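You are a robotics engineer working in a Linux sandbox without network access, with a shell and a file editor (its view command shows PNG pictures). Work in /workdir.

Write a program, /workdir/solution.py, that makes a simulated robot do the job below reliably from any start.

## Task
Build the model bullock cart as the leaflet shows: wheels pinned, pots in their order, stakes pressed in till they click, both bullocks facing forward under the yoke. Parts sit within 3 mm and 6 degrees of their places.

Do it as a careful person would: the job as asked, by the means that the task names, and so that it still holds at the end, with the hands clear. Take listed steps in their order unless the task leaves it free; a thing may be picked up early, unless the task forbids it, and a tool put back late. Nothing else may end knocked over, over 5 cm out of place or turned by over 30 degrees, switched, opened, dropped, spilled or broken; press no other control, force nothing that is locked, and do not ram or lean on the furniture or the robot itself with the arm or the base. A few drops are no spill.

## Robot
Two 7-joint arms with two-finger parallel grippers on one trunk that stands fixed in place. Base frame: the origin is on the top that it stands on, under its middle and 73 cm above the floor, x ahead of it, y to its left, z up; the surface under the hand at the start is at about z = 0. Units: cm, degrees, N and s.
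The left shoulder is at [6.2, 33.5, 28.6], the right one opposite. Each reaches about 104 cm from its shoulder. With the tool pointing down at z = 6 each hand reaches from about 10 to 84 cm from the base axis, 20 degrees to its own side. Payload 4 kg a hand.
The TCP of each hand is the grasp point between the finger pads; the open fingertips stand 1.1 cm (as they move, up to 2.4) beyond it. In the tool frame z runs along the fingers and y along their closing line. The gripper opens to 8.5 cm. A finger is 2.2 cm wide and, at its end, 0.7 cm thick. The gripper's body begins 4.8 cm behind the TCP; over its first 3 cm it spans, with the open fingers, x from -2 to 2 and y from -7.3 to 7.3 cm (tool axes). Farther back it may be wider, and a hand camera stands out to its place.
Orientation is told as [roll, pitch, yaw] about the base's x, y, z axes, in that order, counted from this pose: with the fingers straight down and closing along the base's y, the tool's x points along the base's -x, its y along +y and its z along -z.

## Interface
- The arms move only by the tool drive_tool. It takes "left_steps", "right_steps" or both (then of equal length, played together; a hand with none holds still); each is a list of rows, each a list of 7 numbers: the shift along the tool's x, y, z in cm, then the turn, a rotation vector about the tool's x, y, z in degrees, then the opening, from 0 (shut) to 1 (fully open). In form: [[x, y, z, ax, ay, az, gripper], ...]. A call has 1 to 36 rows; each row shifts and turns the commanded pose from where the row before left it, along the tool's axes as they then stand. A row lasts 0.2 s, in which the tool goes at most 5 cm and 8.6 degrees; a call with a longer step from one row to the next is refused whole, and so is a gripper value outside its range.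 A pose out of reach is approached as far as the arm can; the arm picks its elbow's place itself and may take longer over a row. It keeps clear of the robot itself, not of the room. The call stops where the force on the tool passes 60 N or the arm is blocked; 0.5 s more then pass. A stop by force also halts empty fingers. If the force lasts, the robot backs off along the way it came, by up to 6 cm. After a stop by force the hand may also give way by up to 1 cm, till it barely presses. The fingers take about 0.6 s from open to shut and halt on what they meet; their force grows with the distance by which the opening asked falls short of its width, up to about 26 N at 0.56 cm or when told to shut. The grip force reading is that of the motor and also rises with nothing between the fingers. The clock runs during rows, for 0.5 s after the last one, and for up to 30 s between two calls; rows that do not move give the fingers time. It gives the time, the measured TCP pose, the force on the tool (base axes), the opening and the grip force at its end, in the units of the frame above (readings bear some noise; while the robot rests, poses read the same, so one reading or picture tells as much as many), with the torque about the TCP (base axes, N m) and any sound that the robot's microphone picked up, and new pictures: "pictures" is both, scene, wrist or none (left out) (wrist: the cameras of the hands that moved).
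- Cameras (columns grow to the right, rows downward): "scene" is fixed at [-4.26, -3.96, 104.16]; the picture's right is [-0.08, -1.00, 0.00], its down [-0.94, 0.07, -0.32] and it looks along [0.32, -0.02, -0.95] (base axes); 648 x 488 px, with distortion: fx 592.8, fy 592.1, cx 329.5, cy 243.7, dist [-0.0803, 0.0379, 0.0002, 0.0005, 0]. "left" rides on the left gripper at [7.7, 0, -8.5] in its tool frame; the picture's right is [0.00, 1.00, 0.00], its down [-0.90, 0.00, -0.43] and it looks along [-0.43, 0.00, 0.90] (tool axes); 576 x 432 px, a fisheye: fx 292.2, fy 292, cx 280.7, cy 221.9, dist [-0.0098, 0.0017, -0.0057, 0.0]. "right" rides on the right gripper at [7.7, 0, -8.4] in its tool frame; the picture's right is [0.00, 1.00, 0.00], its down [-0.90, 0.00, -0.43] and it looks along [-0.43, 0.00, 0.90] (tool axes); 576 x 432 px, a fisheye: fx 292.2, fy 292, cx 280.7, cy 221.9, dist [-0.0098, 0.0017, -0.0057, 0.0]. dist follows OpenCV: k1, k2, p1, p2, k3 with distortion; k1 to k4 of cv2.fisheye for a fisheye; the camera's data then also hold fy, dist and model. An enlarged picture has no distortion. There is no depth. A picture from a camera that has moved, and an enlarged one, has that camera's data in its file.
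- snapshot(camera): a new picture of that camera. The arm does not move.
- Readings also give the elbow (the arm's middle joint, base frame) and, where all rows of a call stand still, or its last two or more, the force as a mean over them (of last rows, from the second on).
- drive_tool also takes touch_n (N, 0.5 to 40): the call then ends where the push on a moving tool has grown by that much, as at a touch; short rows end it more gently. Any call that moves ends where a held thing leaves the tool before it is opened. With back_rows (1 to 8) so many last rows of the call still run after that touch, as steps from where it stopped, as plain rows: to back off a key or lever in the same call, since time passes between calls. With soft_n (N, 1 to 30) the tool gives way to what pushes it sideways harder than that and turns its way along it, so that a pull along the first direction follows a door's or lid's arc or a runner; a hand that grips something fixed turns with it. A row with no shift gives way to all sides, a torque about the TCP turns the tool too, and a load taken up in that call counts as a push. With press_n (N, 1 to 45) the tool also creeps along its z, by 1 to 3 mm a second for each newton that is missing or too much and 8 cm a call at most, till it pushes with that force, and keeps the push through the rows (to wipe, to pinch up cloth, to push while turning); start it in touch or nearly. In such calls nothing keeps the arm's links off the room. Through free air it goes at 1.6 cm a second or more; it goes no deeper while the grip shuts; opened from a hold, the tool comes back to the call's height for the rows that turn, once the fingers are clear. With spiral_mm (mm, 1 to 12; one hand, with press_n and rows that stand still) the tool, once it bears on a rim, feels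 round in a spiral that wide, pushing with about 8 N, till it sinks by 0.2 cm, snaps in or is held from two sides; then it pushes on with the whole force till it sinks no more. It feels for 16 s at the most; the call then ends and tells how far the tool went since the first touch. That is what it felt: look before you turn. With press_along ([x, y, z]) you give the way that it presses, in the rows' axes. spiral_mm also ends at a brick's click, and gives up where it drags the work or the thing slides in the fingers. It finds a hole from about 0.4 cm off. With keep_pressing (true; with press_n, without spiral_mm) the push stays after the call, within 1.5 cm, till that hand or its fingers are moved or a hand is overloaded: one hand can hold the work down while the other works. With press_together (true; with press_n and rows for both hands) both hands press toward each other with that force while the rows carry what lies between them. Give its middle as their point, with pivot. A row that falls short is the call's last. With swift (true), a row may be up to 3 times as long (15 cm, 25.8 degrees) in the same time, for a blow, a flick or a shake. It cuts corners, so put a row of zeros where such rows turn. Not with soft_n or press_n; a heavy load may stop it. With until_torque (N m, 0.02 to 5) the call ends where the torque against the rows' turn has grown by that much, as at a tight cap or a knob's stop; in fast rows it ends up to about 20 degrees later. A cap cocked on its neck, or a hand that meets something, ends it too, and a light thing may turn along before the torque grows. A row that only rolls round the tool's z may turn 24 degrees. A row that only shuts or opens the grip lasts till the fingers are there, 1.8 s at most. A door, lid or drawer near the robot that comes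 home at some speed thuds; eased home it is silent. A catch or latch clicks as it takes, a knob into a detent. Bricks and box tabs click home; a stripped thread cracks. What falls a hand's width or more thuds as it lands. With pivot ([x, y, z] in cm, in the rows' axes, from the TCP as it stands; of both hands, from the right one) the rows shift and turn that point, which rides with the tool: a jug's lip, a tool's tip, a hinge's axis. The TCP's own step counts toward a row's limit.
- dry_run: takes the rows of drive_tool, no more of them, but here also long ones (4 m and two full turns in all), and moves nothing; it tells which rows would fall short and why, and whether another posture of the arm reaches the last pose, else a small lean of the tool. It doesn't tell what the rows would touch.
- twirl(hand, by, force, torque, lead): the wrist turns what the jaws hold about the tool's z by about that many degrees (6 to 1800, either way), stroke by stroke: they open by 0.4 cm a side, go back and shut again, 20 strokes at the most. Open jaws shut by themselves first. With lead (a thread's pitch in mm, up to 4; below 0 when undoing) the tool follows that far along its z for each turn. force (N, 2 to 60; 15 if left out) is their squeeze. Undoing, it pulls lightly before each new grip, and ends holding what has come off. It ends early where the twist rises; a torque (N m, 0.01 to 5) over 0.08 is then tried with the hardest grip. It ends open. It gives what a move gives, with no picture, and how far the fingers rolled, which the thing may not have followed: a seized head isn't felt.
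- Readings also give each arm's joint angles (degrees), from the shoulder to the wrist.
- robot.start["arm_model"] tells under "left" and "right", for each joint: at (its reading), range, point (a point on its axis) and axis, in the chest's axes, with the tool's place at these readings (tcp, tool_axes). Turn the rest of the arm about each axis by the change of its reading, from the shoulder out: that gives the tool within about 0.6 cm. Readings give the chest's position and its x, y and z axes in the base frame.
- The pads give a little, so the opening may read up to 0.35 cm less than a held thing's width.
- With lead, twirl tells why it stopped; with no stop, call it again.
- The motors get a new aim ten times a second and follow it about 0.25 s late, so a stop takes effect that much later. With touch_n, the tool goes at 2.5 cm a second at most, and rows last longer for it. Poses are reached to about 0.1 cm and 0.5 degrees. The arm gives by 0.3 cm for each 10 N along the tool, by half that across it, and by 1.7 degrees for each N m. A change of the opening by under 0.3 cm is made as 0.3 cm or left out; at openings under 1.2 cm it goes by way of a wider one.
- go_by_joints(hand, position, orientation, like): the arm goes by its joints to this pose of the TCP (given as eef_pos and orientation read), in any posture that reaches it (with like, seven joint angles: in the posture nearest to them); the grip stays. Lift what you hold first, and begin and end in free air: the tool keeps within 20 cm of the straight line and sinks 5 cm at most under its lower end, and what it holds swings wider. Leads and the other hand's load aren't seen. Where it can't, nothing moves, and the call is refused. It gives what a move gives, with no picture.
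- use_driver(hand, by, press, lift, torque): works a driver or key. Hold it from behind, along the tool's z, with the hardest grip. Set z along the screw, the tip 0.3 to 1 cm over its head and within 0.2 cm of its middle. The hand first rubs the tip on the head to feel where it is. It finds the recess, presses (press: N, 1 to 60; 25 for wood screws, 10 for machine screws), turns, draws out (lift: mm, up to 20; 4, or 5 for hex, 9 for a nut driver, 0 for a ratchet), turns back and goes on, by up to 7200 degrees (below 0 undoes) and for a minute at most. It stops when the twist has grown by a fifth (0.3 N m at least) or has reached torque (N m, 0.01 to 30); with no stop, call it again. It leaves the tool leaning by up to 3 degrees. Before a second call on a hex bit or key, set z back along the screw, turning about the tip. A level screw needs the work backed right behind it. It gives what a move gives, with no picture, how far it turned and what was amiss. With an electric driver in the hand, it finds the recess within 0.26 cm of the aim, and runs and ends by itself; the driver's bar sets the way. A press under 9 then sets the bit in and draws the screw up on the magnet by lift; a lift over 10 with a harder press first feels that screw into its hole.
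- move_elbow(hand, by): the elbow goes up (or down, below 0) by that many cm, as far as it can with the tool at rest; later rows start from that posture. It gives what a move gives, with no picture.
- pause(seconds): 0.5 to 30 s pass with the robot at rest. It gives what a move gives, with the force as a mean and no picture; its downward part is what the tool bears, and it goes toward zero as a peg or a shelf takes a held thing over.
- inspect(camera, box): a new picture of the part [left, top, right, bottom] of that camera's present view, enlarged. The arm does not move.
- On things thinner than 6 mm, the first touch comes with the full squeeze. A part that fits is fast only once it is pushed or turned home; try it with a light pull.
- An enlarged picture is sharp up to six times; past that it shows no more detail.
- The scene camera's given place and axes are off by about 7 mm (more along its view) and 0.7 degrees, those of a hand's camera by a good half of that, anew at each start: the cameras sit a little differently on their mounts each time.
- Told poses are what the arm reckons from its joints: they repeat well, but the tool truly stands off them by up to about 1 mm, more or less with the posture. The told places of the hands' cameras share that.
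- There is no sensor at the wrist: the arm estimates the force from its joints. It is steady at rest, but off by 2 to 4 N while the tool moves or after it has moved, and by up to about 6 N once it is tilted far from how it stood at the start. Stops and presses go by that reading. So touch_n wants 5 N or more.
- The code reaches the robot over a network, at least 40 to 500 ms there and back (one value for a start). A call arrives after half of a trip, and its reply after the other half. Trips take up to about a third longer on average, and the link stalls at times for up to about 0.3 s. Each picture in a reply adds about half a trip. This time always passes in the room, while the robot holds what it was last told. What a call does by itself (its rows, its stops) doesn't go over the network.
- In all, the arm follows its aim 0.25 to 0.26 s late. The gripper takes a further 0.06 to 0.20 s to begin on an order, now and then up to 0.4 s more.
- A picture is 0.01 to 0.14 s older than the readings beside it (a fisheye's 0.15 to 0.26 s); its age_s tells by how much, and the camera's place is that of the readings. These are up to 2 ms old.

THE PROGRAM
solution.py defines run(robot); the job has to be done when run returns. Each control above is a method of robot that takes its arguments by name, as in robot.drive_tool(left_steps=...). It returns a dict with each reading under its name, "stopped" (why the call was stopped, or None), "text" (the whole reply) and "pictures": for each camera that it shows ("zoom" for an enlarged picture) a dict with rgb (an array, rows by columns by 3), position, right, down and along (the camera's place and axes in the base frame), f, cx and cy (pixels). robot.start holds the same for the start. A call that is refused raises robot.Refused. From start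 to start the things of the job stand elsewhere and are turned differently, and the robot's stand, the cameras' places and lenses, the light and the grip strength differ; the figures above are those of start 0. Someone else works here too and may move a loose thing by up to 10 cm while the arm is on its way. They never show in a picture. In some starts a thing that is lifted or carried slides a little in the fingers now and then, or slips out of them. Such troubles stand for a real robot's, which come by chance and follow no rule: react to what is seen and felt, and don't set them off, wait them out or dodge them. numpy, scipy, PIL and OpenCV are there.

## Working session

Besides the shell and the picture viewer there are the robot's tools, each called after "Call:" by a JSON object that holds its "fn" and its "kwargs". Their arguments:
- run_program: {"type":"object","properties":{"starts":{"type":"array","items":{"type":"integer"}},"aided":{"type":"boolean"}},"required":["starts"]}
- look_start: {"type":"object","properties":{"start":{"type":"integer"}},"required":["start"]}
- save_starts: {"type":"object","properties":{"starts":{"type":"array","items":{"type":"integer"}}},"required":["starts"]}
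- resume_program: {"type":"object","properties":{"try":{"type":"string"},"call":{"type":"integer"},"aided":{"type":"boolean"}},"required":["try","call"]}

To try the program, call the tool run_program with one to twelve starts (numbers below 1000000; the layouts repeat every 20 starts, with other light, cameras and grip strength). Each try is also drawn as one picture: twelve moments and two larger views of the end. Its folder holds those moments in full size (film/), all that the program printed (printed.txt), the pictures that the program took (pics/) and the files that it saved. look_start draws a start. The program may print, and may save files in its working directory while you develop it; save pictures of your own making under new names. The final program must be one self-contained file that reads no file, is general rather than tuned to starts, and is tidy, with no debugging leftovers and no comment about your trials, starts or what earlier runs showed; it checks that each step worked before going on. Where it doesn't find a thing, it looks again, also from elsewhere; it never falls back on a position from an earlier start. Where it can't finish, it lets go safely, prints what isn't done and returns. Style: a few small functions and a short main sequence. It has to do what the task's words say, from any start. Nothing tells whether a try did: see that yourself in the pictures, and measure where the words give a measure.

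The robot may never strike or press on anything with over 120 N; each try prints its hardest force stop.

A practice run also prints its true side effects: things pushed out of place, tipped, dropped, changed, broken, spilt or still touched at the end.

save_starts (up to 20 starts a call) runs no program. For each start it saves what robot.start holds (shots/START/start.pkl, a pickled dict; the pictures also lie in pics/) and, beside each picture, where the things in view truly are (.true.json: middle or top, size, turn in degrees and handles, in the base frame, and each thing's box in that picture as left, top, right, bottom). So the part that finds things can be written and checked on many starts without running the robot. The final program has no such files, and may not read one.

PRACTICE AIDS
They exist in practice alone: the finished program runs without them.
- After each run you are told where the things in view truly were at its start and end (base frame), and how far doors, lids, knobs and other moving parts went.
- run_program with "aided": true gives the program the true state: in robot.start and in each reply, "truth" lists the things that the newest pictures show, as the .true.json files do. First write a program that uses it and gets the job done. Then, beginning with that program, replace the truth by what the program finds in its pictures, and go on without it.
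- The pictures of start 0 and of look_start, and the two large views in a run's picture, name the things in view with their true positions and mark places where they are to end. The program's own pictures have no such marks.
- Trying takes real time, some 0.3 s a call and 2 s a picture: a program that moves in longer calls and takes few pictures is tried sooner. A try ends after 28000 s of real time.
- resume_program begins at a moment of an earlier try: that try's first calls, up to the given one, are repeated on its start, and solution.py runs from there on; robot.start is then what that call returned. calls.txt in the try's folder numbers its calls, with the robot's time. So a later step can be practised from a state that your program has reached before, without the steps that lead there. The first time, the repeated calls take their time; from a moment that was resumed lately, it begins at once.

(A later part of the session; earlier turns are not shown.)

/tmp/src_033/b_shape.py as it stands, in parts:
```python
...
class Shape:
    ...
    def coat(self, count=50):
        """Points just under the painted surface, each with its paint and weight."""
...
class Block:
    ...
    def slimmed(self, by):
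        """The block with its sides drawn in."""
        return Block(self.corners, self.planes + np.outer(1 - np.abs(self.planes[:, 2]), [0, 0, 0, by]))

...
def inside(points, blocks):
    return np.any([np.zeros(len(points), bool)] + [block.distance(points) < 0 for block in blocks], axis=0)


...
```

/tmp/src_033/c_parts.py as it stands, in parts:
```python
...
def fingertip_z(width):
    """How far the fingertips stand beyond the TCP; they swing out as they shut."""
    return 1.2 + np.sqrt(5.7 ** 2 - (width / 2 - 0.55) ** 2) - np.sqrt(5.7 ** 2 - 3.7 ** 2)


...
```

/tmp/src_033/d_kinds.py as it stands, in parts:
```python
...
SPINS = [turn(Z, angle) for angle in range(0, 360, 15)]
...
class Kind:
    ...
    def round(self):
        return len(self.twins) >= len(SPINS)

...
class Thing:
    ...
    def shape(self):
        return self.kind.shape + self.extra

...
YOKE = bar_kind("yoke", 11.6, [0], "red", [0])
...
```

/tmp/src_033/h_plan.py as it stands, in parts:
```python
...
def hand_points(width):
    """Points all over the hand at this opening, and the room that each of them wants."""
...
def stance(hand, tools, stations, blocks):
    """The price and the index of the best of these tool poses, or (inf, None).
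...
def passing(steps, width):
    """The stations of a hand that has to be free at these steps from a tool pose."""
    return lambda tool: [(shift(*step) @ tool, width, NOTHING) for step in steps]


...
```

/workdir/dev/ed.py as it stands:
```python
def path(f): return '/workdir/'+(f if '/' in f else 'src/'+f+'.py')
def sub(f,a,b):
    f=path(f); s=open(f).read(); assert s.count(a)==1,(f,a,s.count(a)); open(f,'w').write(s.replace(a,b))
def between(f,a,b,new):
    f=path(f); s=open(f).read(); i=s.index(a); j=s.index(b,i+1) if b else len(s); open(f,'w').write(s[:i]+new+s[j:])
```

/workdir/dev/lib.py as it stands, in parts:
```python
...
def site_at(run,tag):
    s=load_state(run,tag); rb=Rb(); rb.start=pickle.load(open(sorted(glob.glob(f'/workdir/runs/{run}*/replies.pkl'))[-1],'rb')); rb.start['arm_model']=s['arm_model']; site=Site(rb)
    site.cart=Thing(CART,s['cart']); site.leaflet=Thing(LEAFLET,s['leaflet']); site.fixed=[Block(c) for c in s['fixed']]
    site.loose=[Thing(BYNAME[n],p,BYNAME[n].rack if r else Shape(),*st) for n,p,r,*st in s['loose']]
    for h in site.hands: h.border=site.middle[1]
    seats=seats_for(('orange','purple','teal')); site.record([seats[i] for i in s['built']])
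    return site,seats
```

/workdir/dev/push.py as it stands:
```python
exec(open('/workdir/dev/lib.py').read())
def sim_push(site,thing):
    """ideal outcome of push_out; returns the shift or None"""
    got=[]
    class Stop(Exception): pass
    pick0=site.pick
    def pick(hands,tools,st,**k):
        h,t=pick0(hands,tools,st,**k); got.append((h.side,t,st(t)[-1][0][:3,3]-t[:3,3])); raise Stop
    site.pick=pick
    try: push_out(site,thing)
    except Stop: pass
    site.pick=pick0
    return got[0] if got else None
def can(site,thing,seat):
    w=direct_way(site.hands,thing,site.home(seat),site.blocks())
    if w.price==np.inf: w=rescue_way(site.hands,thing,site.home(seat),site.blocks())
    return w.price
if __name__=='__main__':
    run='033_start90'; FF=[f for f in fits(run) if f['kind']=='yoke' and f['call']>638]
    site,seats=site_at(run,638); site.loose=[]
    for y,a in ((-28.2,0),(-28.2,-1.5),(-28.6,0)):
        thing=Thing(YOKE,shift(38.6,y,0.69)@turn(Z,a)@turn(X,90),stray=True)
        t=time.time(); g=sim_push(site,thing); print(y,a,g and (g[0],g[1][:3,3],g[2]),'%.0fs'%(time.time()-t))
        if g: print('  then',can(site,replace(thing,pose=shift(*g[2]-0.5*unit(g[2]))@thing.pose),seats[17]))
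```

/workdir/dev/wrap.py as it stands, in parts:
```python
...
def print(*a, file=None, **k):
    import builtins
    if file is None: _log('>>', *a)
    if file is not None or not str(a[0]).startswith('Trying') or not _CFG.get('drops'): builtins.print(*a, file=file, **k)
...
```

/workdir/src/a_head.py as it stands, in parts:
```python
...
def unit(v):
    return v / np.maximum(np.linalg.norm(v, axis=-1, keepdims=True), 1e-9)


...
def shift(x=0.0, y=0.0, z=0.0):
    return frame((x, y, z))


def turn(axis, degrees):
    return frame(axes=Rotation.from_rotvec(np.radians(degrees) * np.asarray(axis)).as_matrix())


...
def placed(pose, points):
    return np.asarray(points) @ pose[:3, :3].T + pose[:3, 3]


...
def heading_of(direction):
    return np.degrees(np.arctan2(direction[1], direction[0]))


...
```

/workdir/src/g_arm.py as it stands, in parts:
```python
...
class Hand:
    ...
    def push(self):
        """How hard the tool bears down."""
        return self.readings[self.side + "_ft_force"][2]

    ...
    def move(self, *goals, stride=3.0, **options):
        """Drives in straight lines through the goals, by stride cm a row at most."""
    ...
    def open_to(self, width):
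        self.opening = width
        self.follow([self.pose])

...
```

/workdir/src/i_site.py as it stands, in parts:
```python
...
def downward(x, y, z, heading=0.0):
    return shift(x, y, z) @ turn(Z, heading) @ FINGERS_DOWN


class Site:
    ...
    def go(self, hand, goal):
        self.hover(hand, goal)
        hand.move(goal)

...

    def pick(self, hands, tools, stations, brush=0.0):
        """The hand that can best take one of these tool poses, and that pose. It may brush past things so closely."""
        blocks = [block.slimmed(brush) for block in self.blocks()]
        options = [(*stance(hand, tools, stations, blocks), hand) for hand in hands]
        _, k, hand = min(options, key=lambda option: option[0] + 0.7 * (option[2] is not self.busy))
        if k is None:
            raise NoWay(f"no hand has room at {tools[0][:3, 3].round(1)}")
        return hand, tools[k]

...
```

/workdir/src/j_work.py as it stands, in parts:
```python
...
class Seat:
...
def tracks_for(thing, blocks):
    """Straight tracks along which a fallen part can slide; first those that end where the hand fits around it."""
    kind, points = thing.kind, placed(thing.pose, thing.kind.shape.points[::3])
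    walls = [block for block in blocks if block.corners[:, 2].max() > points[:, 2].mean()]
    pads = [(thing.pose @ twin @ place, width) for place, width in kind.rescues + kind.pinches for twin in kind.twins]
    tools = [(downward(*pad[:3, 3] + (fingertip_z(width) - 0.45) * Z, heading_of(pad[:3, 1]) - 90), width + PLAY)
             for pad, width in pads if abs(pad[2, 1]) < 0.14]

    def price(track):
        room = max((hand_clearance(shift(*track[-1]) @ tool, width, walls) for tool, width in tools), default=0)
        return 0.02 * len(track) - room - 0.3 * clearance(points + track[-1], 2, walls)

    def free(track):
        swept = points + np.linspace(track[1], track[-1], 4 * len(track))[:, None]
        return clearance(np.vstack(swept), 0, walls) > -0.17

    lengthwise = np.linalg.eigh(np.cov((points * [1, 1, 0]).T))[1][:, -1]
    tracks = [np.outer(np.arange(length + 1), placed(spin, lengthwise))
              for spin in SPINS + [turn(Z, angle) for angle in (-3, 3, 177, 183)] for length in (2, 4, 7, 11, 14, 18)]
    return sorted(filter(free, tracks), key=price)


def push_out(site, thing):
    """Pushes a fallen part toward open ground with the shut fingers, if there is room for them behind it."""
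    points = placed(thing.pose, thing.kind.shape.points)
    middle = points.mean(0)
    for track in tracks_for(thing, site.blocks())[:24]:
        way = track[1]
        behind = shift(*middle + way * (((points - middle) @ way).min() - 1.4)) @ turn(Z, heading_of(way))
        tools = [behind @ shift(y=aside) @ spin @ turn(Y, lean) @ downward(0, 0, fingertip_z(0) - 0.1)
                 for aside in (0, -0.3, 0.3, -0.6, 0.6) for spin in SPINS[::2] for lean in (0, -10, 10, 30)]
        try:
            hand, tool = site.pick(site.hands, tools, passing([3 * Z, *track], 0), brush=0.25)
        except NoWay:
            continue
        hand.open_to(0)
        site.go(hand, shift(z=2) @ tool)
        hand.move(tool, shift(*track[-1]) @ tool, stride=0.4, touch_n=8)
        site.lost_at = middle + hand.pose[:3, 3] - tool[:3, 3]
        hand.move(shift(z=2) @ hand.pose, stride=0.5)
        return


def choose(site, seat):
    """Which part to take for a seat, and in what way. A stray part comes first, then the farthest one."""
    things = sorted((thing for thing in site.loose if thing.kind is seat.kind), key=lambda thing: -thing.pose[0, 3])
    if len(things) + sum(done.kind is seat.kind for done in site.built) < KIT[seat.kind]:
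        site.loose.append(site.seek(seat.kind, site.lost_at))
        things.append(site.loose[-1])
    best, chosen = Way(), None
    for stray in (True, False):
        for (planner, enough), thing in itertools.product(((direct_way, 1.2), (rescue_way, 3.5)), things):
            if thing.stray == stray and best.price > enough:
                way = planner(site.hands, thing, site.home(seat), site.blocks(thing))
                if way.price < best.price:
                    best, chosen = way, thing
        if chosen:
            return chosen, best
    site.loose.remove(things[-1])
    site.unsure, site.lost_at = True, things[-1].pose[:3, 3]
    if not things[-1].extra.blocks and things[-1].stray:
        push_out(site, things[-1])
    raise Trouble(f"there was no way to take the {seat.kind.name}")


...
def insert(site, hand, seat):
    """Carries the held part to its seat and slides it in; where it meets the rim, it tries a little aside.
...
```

View /workdir/runs/034_start90/film.png

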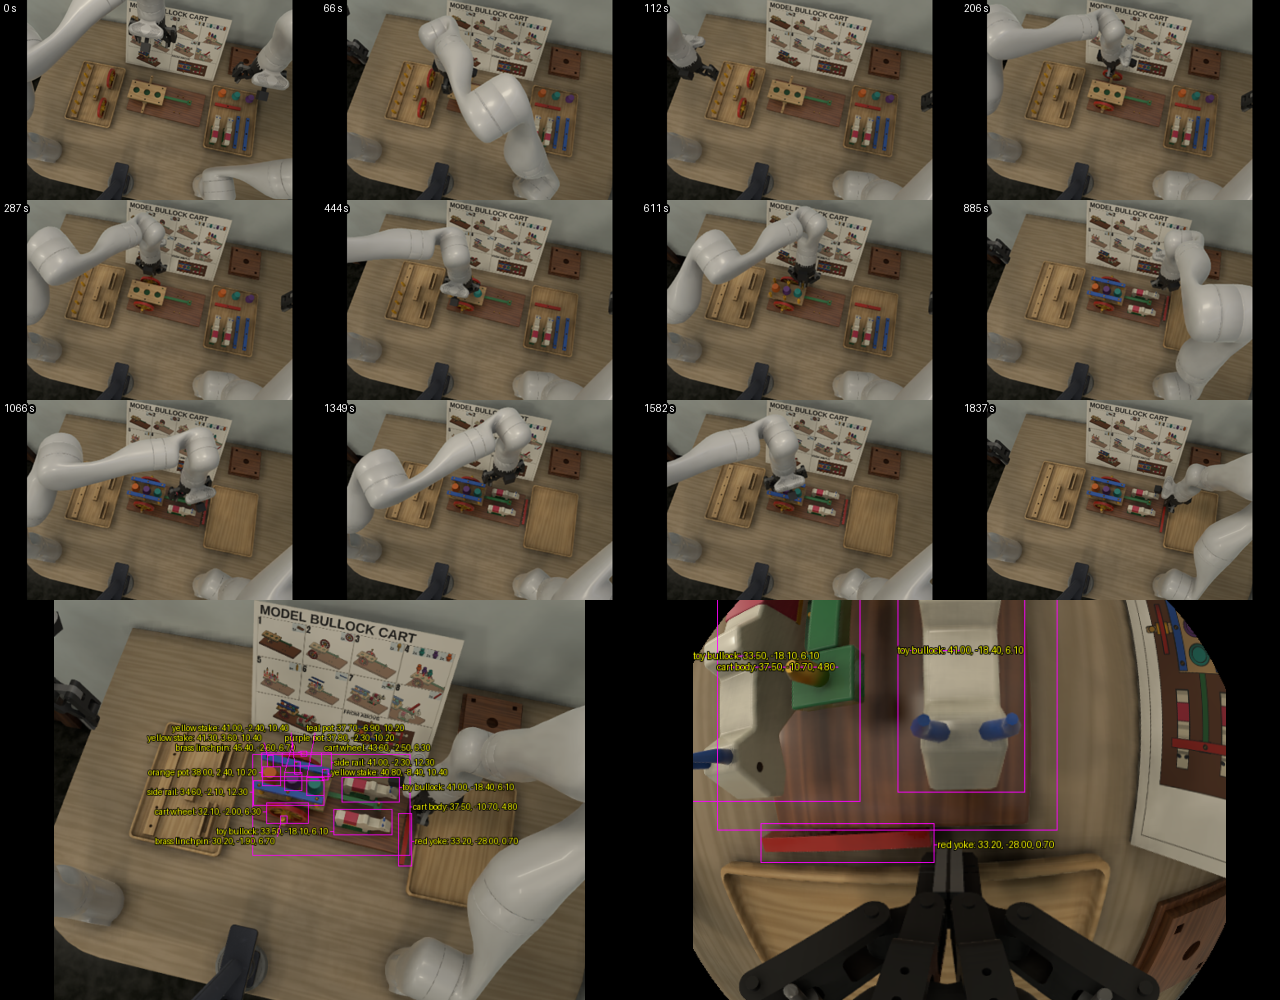

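```bash
cd /workdir; grep -n -E "touch_n|find yoke|rescue_way|trouble" runs/034_start90/log.txt | cut -c1-220; grep -n -B3 "touch_n" runs/034_start90/log.txt | cut -c1-150 | head -50
```

```text
17:  find yoke got [([38.5, -29.3, 0.6], [0.01, 0.97, -0.26], np.int64(3))] marks [0.78, 0.53, 0.53, 0.53, 0.53, 0.52, 0.52, 0.41] 2.8s
19:  rescue_way none 24.4s
24:   #20 r 10r {'touch_n': 8} [ 43.75 -29.05   2.99] [  0.   10.2 -94.3] F [ 0.8 -0.8 -0.3] w 0.0 
26:!! trouble 17 there was no way to take the yoke call 21 ['fetch', 'choose']
97:  find yoke got [([36.8, -28.0, 0.7], [-0.0, -1.0, 0.0], np.int64(3))] marks [0.55, 0.49, 0.47, 0.47, 0.47, 0.46, 0.46, 0.43] 3.1s
99:  rescue_way none 31.4s
106:   #70 r 16r {'touch_n': 8} [ 44.1  -28.95   3.78] [-0.1 -9.7 92.3] F [ 0.2 -1.1  0.9] w 0.0 stopped in row 6 (right hand): the force on the tool changed
108:!! trouble 17 there was no way to take the yoke call 71 ['fetch', 'choose']
181:  find yoke got [([36.8, -28.9, 0.7], [0.0, 1.0, -0.0], np.int64(3))] marks [0.58, 0.46, 0.46, 0.45, 0.45, 0.44, 0.44, 0.44] 3.1s
183:  rescue_way none 31.5s
188:   #120 r 15r {'touch_n': 8} [ 43.93 -28.98   3.76] [  0.    9.9 -93.2] F [-0.8 -1.5  2.5] w 0.0 stopped in row 5 (right hand): the force on the tool changed
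190:!! trouble 17 there was no way to take the yoke call 121 ['fetch', 'choose']
262:  find yoke got [([36.8, -27.9, 0.7], [-0.0, -1.0, -0.0], np.int64(3))] marks [0.52, 0.51, 0.5, 0.5, 0.49, 0.49, 0.48, 0.48] 5.4s
264:  rescue_way none 55.1s
271:   #171 r 15r {'touch_n': 8} [ 43.98 -28.86   3.8 ] [ 0.1 -9.9 92.4] F [-0.2 -0.1  2.6] w 0.0 stopped in row 6 (right hand): the force on the tool changed
273:!! trouble 17 there was no way to take the yoke call 172 ['fetch', 'choose']
345:  find yoke got [([36.8, -29.0, 0.7], [0.01, 1.0, -0.0], np.int64(3))] marks [0.58, 0.51, 0.51, 0.5, 0.5, 0.5, 0.49, 0.49] 2.9s
347:  rescue_way none 32.2s
354:   #222 r 17r {'touch_n': 8} [ 44.   -28.94   3.76] [  0.1 -10.1  92.2] F [-0.6 -1.   0.2] w 0.0 stopped in row 7 (right hand): the force on the tool changed
356:!! trouble 17 there was no way to take the yoke call 223 ['fetch', 'choose']
427:  find yoke got [([36.7, -28.9, 0.7], [0.01, 1.0, -0.0], np.int64(3))] marks [0.56, 0.53, 0.5, 0.49, 0.48, 0.48, 0.47, 0.47] 3.0s
429:  rescue_way none 33.0s
436:   #272 r 15r {'touch_n': 8} [ 43.99 -28.94   3.79] [ -0.1 -10.1  92.3] F [-0.7 -1.9  0.5] w 0.0 stopped in row 6 (right hand): the force on the tool changed
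438:!! trouble 17 there was no way to take the yoke call 273 ['fetch', 'choose']
509:  find yoke got [([36.8, -27.9, 0.7], [-0.0, -1.0, -0.0], np.int64(3))] marks [0.5, 0.48, 0.48, 0.47, 0.47, 0.46, 0.46, 0.46] 2.9s
511:  rescue_way none 31.8s
518:   #322 r 15r {'touch_n': 8} [ 44.02 -28.9    3.77] [ -0.1 -10.1  92. ] F [-0.6 -1.4  1. ] w 0.0 stopped in row 6 (right hand): the force on the tool changed
520:!! trouble 17 there was no way to take the yoke call 323 ['fetch', 'choose']
591:  find yoke got [([36.8, -27.9, 0.7], [-0.01, -1.0, 0.0], np.int64(3))] marks [0.57, 0.49, 0.49, 0.49, 0.49, 0.48, 0.48, 0.48] 3.7s
593:  rescue_way none 42.3s
600:   #372 r 16r {'touch_n': 8} [ 40.07 -28.84   3.14] [  0.    9.9 -93.7] F [ 0.4 -1.3  0.5] w 0.0 
602:!! trouble 17 there was no way to take the yoke call 373 ['fetch', 'choose']
21-   #17 r 1r  [ 41.72 -24.64  18.03] [  -0.2    0.2 -150.3] F [-0.1 -0.6  0.1] w 0.0 
22-   #18 r 11r  [ 45.72 -29.15  13.19] [  0.1   9.8 -93.6] F [-1.  -1.1  0.1] w 0.0 
23-   #19 r 3r  [ 45.66 -29.15   4.8 ] [ -0.1  10.2 -93.8] F [-0.1 -0.7  0.3] w 0.0 
24:   #20 r 10r {'touch_n': 8} [ 43.75 -29.05   2.99] [  0.   10.2 -94.3] F [ 0.8 -0.8 -0.3] w 0.0 
--
103-   #67 r 1r  [ 28.89 -48.63  45.11] [  0.4   0.  180. ] F [ 0.8 -0.2  0.1] w 0.0 
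104-   #68 r 20r  [ 44.07 -28.85  13.13] [  0.  -10.2  92.2] F [-0.8 -0.1  1.2] w 0.0 
105-   #69 r 3r  [ 44.05 -28.92   5.07] [  0.  -10.2  92.3] F [ 0.1 -1.  -1. ] w 0.0 
106:   #70 r 16r {'touch_n': 8} [ 44.1  -28.95   3.78] [-0.1 -9.7 92.3] F [ 0.2 -1.1  0.9] w 0.0 stopped in row 6 (right hand): the force on the tool 
--
185-   #117 r 1r  [ 39.56 -27.04  18.03] [  -0.1    0.  -149.9] F [ 0.1 -0.1 -0.7] w 0.0 
186-   #118 r 11r  [ 43.96 -28.98  13.13] [  0.1   9.9 -93.5] F [-1.3 -0.4  0. ] w 0.0 
187-   #119 r 3r  [ 44.01 -28.96   5.07] [  0.    9.9 -93.7] F [-0.6 -0.7 -0.2] w 0.0 
188:   #120 r 15r {'touch_n': 8} [ 43.93 -28.98   3.76] [  0.    9.9 -93.2] F [-0.8 -1.5  2.5] w 0.0 stopped in row 5 (right hand): the force on the t
--
268-   #168 r 1r  [ 28.95 -48.96  44.85] [ -0.4   0.  179.9] F [-0.4 -1.   1.7] w 0.0 
269-   #169 r 20r  [ 44.01 -28.92  13.  ] [-0.1 -9.8 92.3] F [-0.9 -0.6  0.8] w 0.0 
270-   #170 r 3r  [ 44.08 -28.87   5.07] [ 0.1 -9.9 92.3] F [-1.4 -0.7  0.6] w 0.0 
271:   #171 r 15r {'touch_n': 8} [ 43.98 -28.86   3.8 ] [ 0.1 -9.9 92.4] F [-0.2 -0.1  2.6] w 0.0 stopped in row 6 (right hand): the force on the tool
--
351-   #219 r 1r  [ 29.11 -48.89  44.93] [  -0.1    0.  -179.9] F [ 0.7 -1.   1. ] w 0.0 
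352-   #220 r 20r  [ 43.82 -28.98  13.01] [  0.  -10.1  92. ] F [ 0.3 -1.1  0.9] w 0.0 
353-   #221 r 3r  [ 44.06 -28.92   5.1 ] [  0.2 -10.1  92.2] F [-0.1 -1.3  1. ] w 0.0 
354:   #222 r 17r {'touch_n': 8} [ 44.   -28.94   3.76] [  0.1 -10.1  92.2] F [-0.6 -1.   0.2] w 0.0 stopped in row 7 (right hand): the force on the t
--
433-   #269 r 1r  [ 28.98 -48.85  44.95] [  0.   -0.1 179.9] F [-1.2 -1.9  1.6] w 0.0 
434-   #270 r 20r  [ 43.98 -28.85  13.16] [ -0.1 -10.1  92.2] F [ 0.1 -1.6  0.5] w 0.0 
435-   #271 r 3r  [ 43.96 -28.84   5.09] [ -0.1 -10.1  92.3] F [ 0.  -0.1  0.4] w 0.0 
436:   #272 r 15r {'touch_n': 8} [ 43.99 -28.94   3.79] [ -0.1 -10.1  92.3] F [-0.7 -1.9  0.5] w 0.0 stopped in row 6 (right hand): the force on the t
--
515-   #319 r 1r  [ 29.01 -48.9   44.96] [   0.1    0.  -180. ] F [-0.6 -0.3  0.2] w 0.0 
516-   #320 r 20r  [ 43.96 -28.77  13.13] [  0.2 -10.   92.4] F [ 0.  -1.5  0.9] w 0.0 
517-   #321 r 3r  [ 44.02 -28.84   5.07] [  0.  -10.1  92. ] F [-0.4 -0.5  0.7] w 0.0 
518:   #322 r 15r {'touch_n': 8} [ 44.02 -28.9    3.77] [ -0.1 -10.1  92. ] F [-0.6 -1.4  1. ] w 0.0 stopped in row 6 (right hand): the force on the t
--
597-   #369 r 1r  [ 29.11 -48.8   45.07] [  0.2   0.  179.9] F [-0.1  0.1  1.2] w 0.0 
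598-   #370 r 20r  [ 43.76 -28.84  13.07] [  0.1   9.9 -93.6] F [-1.3 -1.   0.5] w 0.0 
599-   #371 r 3r  [ 43.91 -28.97   5.08] [ -0.3  10.5 -93.7] F [-0.8 -0.2  0.7] w 0.0 
600:   #372 r 16r {'touch_n': 8} [ 40.07 -28.84   3.14] [  0.    9.9 -93.7] F [ 0.4 -1.3  0.5] w 0.0 
```

```bash
cd /workdir; cat > /tmp/e.py <<'EOF'
import sys; sys.path.insert(0,'/workdir/dev')
from ed import *
sub('i_site','''    def pick(self, hands, tools, stations, brush=0.0):
        """The hand that can best take one of these tool poses, and that pose. It may brush past things so closely."""
        blocks = [block.slimmed(brush) for block in self.blocks()]
        options = [(*stance(hand, tools, stations, blocks), hand) for hand in hands]
''','''    def pick(self, hands, tools, stations):
        """The hand that can best take one of these tool poses, and that pose."""
        options = [(*stance(hand, tools, stations, self.blocks()), hand) for hand in hands]
''')
between('j_work','    def free(track):','def choose(', '''    def free(track):
        swept = thing.coat[:, :3] + np.linspace(track[1], track[-1], 4 * len(track))[:, None]
        return not inside(np.vstack(swept), [wall.slimmed(0.1) for wall in walls]).any()

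    lengthwise = np.linalg.eigh(np.cov((points * [1, 1, 0]).T))[1][:, -1]
    tracks = [np.outer(np.arange(length + 1), placed(spin, lengthwise))
              for spin in SPINS + [turn(Z, angle) for angle in (-3, 3, 177, 183)] for length in (2, 4, 7, 11, 14, 18)]
    return sorted(filter(free, tracks), key=price)


def push_out(site, thing):
    """Pushes a fallen part toward open ground with the shut fingers: with their tips or, in a narrow gap, a corner."""
    points = placed(thing.pose, thing.kind.shape.points)
    middle = points.mean(0)
    for track in tracks_for(thing, site.blocks())[:24]:
        way = track[1]
        behind = shift(*middle + way * (((points - middle) @ way).min() - 1.4)) @ turn(Z, heading_of(way))
        tools = [behind @ shift(y=aside) @ spin @ turn(Y, 30 * corner) @ downward(-corner, 0, fingertip_z(0) + 0.1)
                 for aside in (0, -0.3, 0.3) for spin in SPINS[::2] for corner in (0, -1, 1)]
        try:
            hand, tool = site.pick(site.hands, tools, passing([3 * Z, *track], 0))
        except NoWay:
            continue
        hand.open_to(0)
        site.go(hand, shift(z=2) @ tool)
        hand.move(tool, shift(*track[-1]) @ tool, stride=0.4, touch_n=8)
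        site.lost_at = middle + hand.pose[:3, 3] - tool[:3, 3]
        hand.move(shift(z=2) @ hand.pose, stride=0.5)
        return


''')
EOF
python3 /tmp/e.py; cat > /tmp/p4.py <<'EOF'
__name__='x'; exec(open('/workdir/dev/push.py').read())
site,seats=site_at('033_start90',638); site.loose=[]
for c in (-1,0,1):
    T=turn(Y,30*c)@downward(-c,0,fingertip_z(0)+0.1); P=placed(T,hand_points(0)[0]); print(c,P[P[:,2].argmin()])
for pose in (shift(38.5,-29.3,0.75)@turn(X,-105),shift(36.8,-27.95,0.7)@turn(X,90),shift(36.8,-28.9,0.7)@turn(X,-90),shift(38.6,-28.2,0.69)@turn(X,90)):
    thing=Thing(YOKE,pose,stray=True)
    t=time.time(); T=tracks_for(thing,site.blocks()); print(len(T),[t[-1][:2].round(1).tolist() for t in T[:8]])
    g=sim_push(site,thing); print(g and (g[0],g[1][:3,3],g[1][:3,2],g[2]),'%.0fs'%(time.time()-t))
    if g: print('  then',can(site,replace(thing,pose=shift(*g[2]-0.5*unit(g[2]))@thing.pose),seats[17]))
EOF
python3 /tmp/p4.py
```

```text
-1 [ 0.1  -0.    0.22]
0 [0.62 0.   0.1 ]
1 [-0.1  -0.66  0.22]
31 [[-2.0, 0.1], [2.0, 0.0], [2.0, 0.1], [-2.0, -0.0], [-4.0, 0.2], [4.0, 0.0], [2.0, -0.1], [-2.0, -0.1]]
('right', array([ 45.73, -28.83,   3.26]), array([-0., -0., -1.]), array([-2.  ,  0.09,  0.  ])) 6s
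  then inf
35 [[-18.0, 1.1], [-14.0, 0.8], [-18.0, 0.1], [-14.0, 0.1], [-18.0, -0.8], [-14.0, -0.6], [-3.9, -1.0], [3.9, -1.1]]
('right', array([ 44.38, -29.14,   3.48]), array([-0.42,  0.28, -0.87]), array([-17.97,   1.09,   0.  ])) 7s
  then 0.6346803622846382
35 [[-18.0, 0.8], [-14.0, 0.6], [-18.0, -0.1], [-14.0, -0.1], [-18.0, -1.1], [-14.0, -0.8], [-3.9, -1.1], [-1.7, -1.0]]
('right', array([ 44.22, -29.12,   3.48]), array([-0.23,  0.44, -0.87]), array([-17.98,   0.79,   0.  ])) 7s
  then 0.6586718368788813
31 [[-18.0, 1.1], [-18.0, 0.1], [-14.0, 0.1], [-14.0, 0.8], [-14.0, -0.6], [2.0, -0.1], [2.0, -0.0], [1.9, 0.5]]
('right', array([ 46.03, -29.15,   3.47]), array([-0.25,  0.44, -0.87]), array([-18.  ,   0.15,   0.  ])) 8s
  then 0.8059263485761369
```

```bash
cd /workdir; sed -i 's/if abs(pad\[2, 1\]) < 0.14\]/if abs(pad[2, 1]) < 0.5]/' src/j_work.py; python3 /tmp/p4.py | sed -n 4,6p; python3 dev/mk.py from=033_start90:638
```

```text
31 [[-18.0, 0.8], [-14.0, 0.6], [-14.0, -0.1], [-18.0, -0.2], [2.0, 0.0], [-11.0, -0.7], [4.0, 0.0], [2.0, 0.1]]
('right', array([ 45.94, -29.23,   3.4 ]), array([-0.23,  0.44, -0.87]), array([-17.98,   0.77,   0.  ])) 7s
  then inf
1918 solution.py
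resume 033_start90 fill 17 call 638
```

Call:
{"fn": "resume_program", "kwargs": {"try": "033_start90", "call": 638}}

```text
start 90: the program ran to its end; ended at 1274 s after 205 calls; force stops 0; side effects: none; picture: runs/035_start90/film.png
truly, at the start (base frame, cm): cart body middle [37.6, -10.9, 4.8], turned -92.0 degrees; cart wheel middle [28.2, 15.3, 5.1], turned 0.0 degrees; brass linchpin middle [33.0, 20.8, 2.2], turned 0.0 degrees; side rail middle [30.5, -47.5, 1.1], turned 0.0 degrees; toy bullock middle [29.1, -38.6, 5.1], turned 0.0 degrees; cart wheel middle [42.2, 15.3, 5.1], turned 0.0 degrees; brass linchpin middle [37.4, 20.8, 2.2], turned 0.0 degrees; side rail middle [30.5, -43.3, 1.1], turned 0.0 degrees; toy bullock middle [29.1, -33.4, 5.1], turned 0.0 degrees; orange pot middle [46.1, -34.4, 3.1], turned 0.0 degrees; purple pot middle [46.0, -46.8, 3.1], turned 0.0 degrees; teal pot middle [46.0, -40.6, 3.1], turned 0.0 degrees; red yoke middle [41.2, -38.0, 1.1], turned 0.0 degrees; yellow stake middle [24.2, 27.5, 3.5], turned 0.0 degrees; yellow stake middle [28.6, 27.5, 3.5], turned 0.0 degrees; yellow stake middle [33.0, 27.5, 3.5], turned 0.0 degrees
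truly, at the end (base frame, cm): cart body middle [37.6, -10.8, 4.8], turned -92.0 degrees; cart wheel middle [43.6, -2.6, 6.3], turned -92.0 degrees; brass linchpin middle [45.5, -2.6, 6.8], turned 28.0 degrees; side rail middle [34.7, -2.2, 12.3], turned 88.0 degrees; toy bullock middle [33.6, -18.2, 6.1], turned -92.0 degrees; cart wheel middle [32.2, -2.1, 6.3], turned -92.0 degrees; brass linchpin middle [30.3, -2.1, 6.8], turned -31.0 degrees; side rail middle [41.0, -2.4, 12.3], turned 88.0 degrees; toy bullock middle [41.1, -18.4, 6.1], turned -92.0 degrees; orange pot middle [38.0, 2.3, 10.2], turned 43.0 degrees; purple pot middle [37.9, -2.4, 10.2], turned 58.0 degrees; teal pot middle [37.8, -7.0, 10.2], turned 57.0 degrees; red yoke middle [37.1, -20.6, 8.7], turned -92.0 degrees; yellow stake middle [40.9, -8.5, 10.4], turned 13.0 degrees; yellow stake middle [41.1, -2.5, 10.4], turned -46.0 degrees; yellow stake middle [41.3, 3.5, 10.4], turned 13.0 degrees
Trying again: there was no way to take the yoke.
Trying again: there was no way to take the yoke.
```

```bash
cd /workdir; grep -n -E "touch_n|find yoke|rescue_way|direct_way|handover|trouble" runs/035_start90/log.txt | cut -c1-220
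```

```text
17:  find yoke got [([38.5, -29.3, 0.6], [0.01, 0.97, -0.24], np.int64(3))] marks [0.63, 0.46, 0.45, 0.45, 0.45, 0.44, 0.44, 0.39] 2.8s
18:  direct_way none 0.9s
19:  rescue_way none 24.5s
24:   #20 r 11r {'touch_n': 8} [ 33.4  -29.07   3.31] [ -0.2 -29.8  92.3] F [-1.4 -1.2 -0.5] w 0.0 
26:!! trouble 17 there was no way to take the yoke call 21 ['fetch', 'choose']
99:  find yoke got [([39.8, -28.1, 0.7], [-0.0, -1.0, 0.0], np.int64(3))] marks [0.54, 0.54, 0.47, 0.47, 0.46, 0.42, 0.42, 0.4] 3.3s
100:  direct_way none 1.4s
101:  rescue_way none 33.4s
106:   #70 r 36r {'touch_n': 8} [ 35.14 -29.18   3.6 ] [ -0.4 -29.8 119.4] F [ 2.5 -1.1  5.3] w 0.0 
107:   #71 r 15r {'touch_n': 8} [ 29.23 -29.07   3.61] [ -0.3 -29.8 119.4] F [ 2.8 -1.1  4.8] w 0.0 
109:!! trouble 17 there was no way to take the yoke call 72 ['fetch', 'choose']
180:  find yoke got [([22.6, -28.8, 0.7], [0.02, 1.0, -0.0], np.int64(3))] marks [0.63, 0.55, 0.51, 0.5, 0.49, 0.49, 0.48, 0.48] 3.0s
181:  direct_way none 1.3s
182:  handover 4.32 r w1.40 [32.  0. 22.] 1.3s
183:  rescue_way 0.77 l w1.00 16.2s
195:   #120 l 4r {'touch_n': 9} [ 19.5  -28.26   2.74] [  0.1   0.1 179.1] F [0.9 1.9 1.7] w 2.31 
204:   #123 l 1r {'touch_n': 12} [ 19.49 -28.24   2.98] [  0.1   0.2 179.1] F [-1.4  2.1  1.1] w 0.99 
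213:  handover 4.33 r w1.40 [32.  0. 22.] 1.5s
235:   #135 r 4r {'touch_n': 9} [32.18 -1.5  23.36] [-45.2   0.1 179.1] F [-0.8 -2.3 -0.9] w 2.67 
277:   #151 r 8r {'touch_n': 8} [ 37.81 -20.55  11.07] [ -0.1 -15.  178. ] F [ 0.3 -0.1  1.6] w 1.41 stopped in row 8 (right hand): the force on the tool changed
278:   #152 r 3r {'touch_n': 12} [ 37.78 -20.55  11.07] [ -0.1 -14.5 178. ] F [-2.1 -4.  10.9] w 1.41 
```

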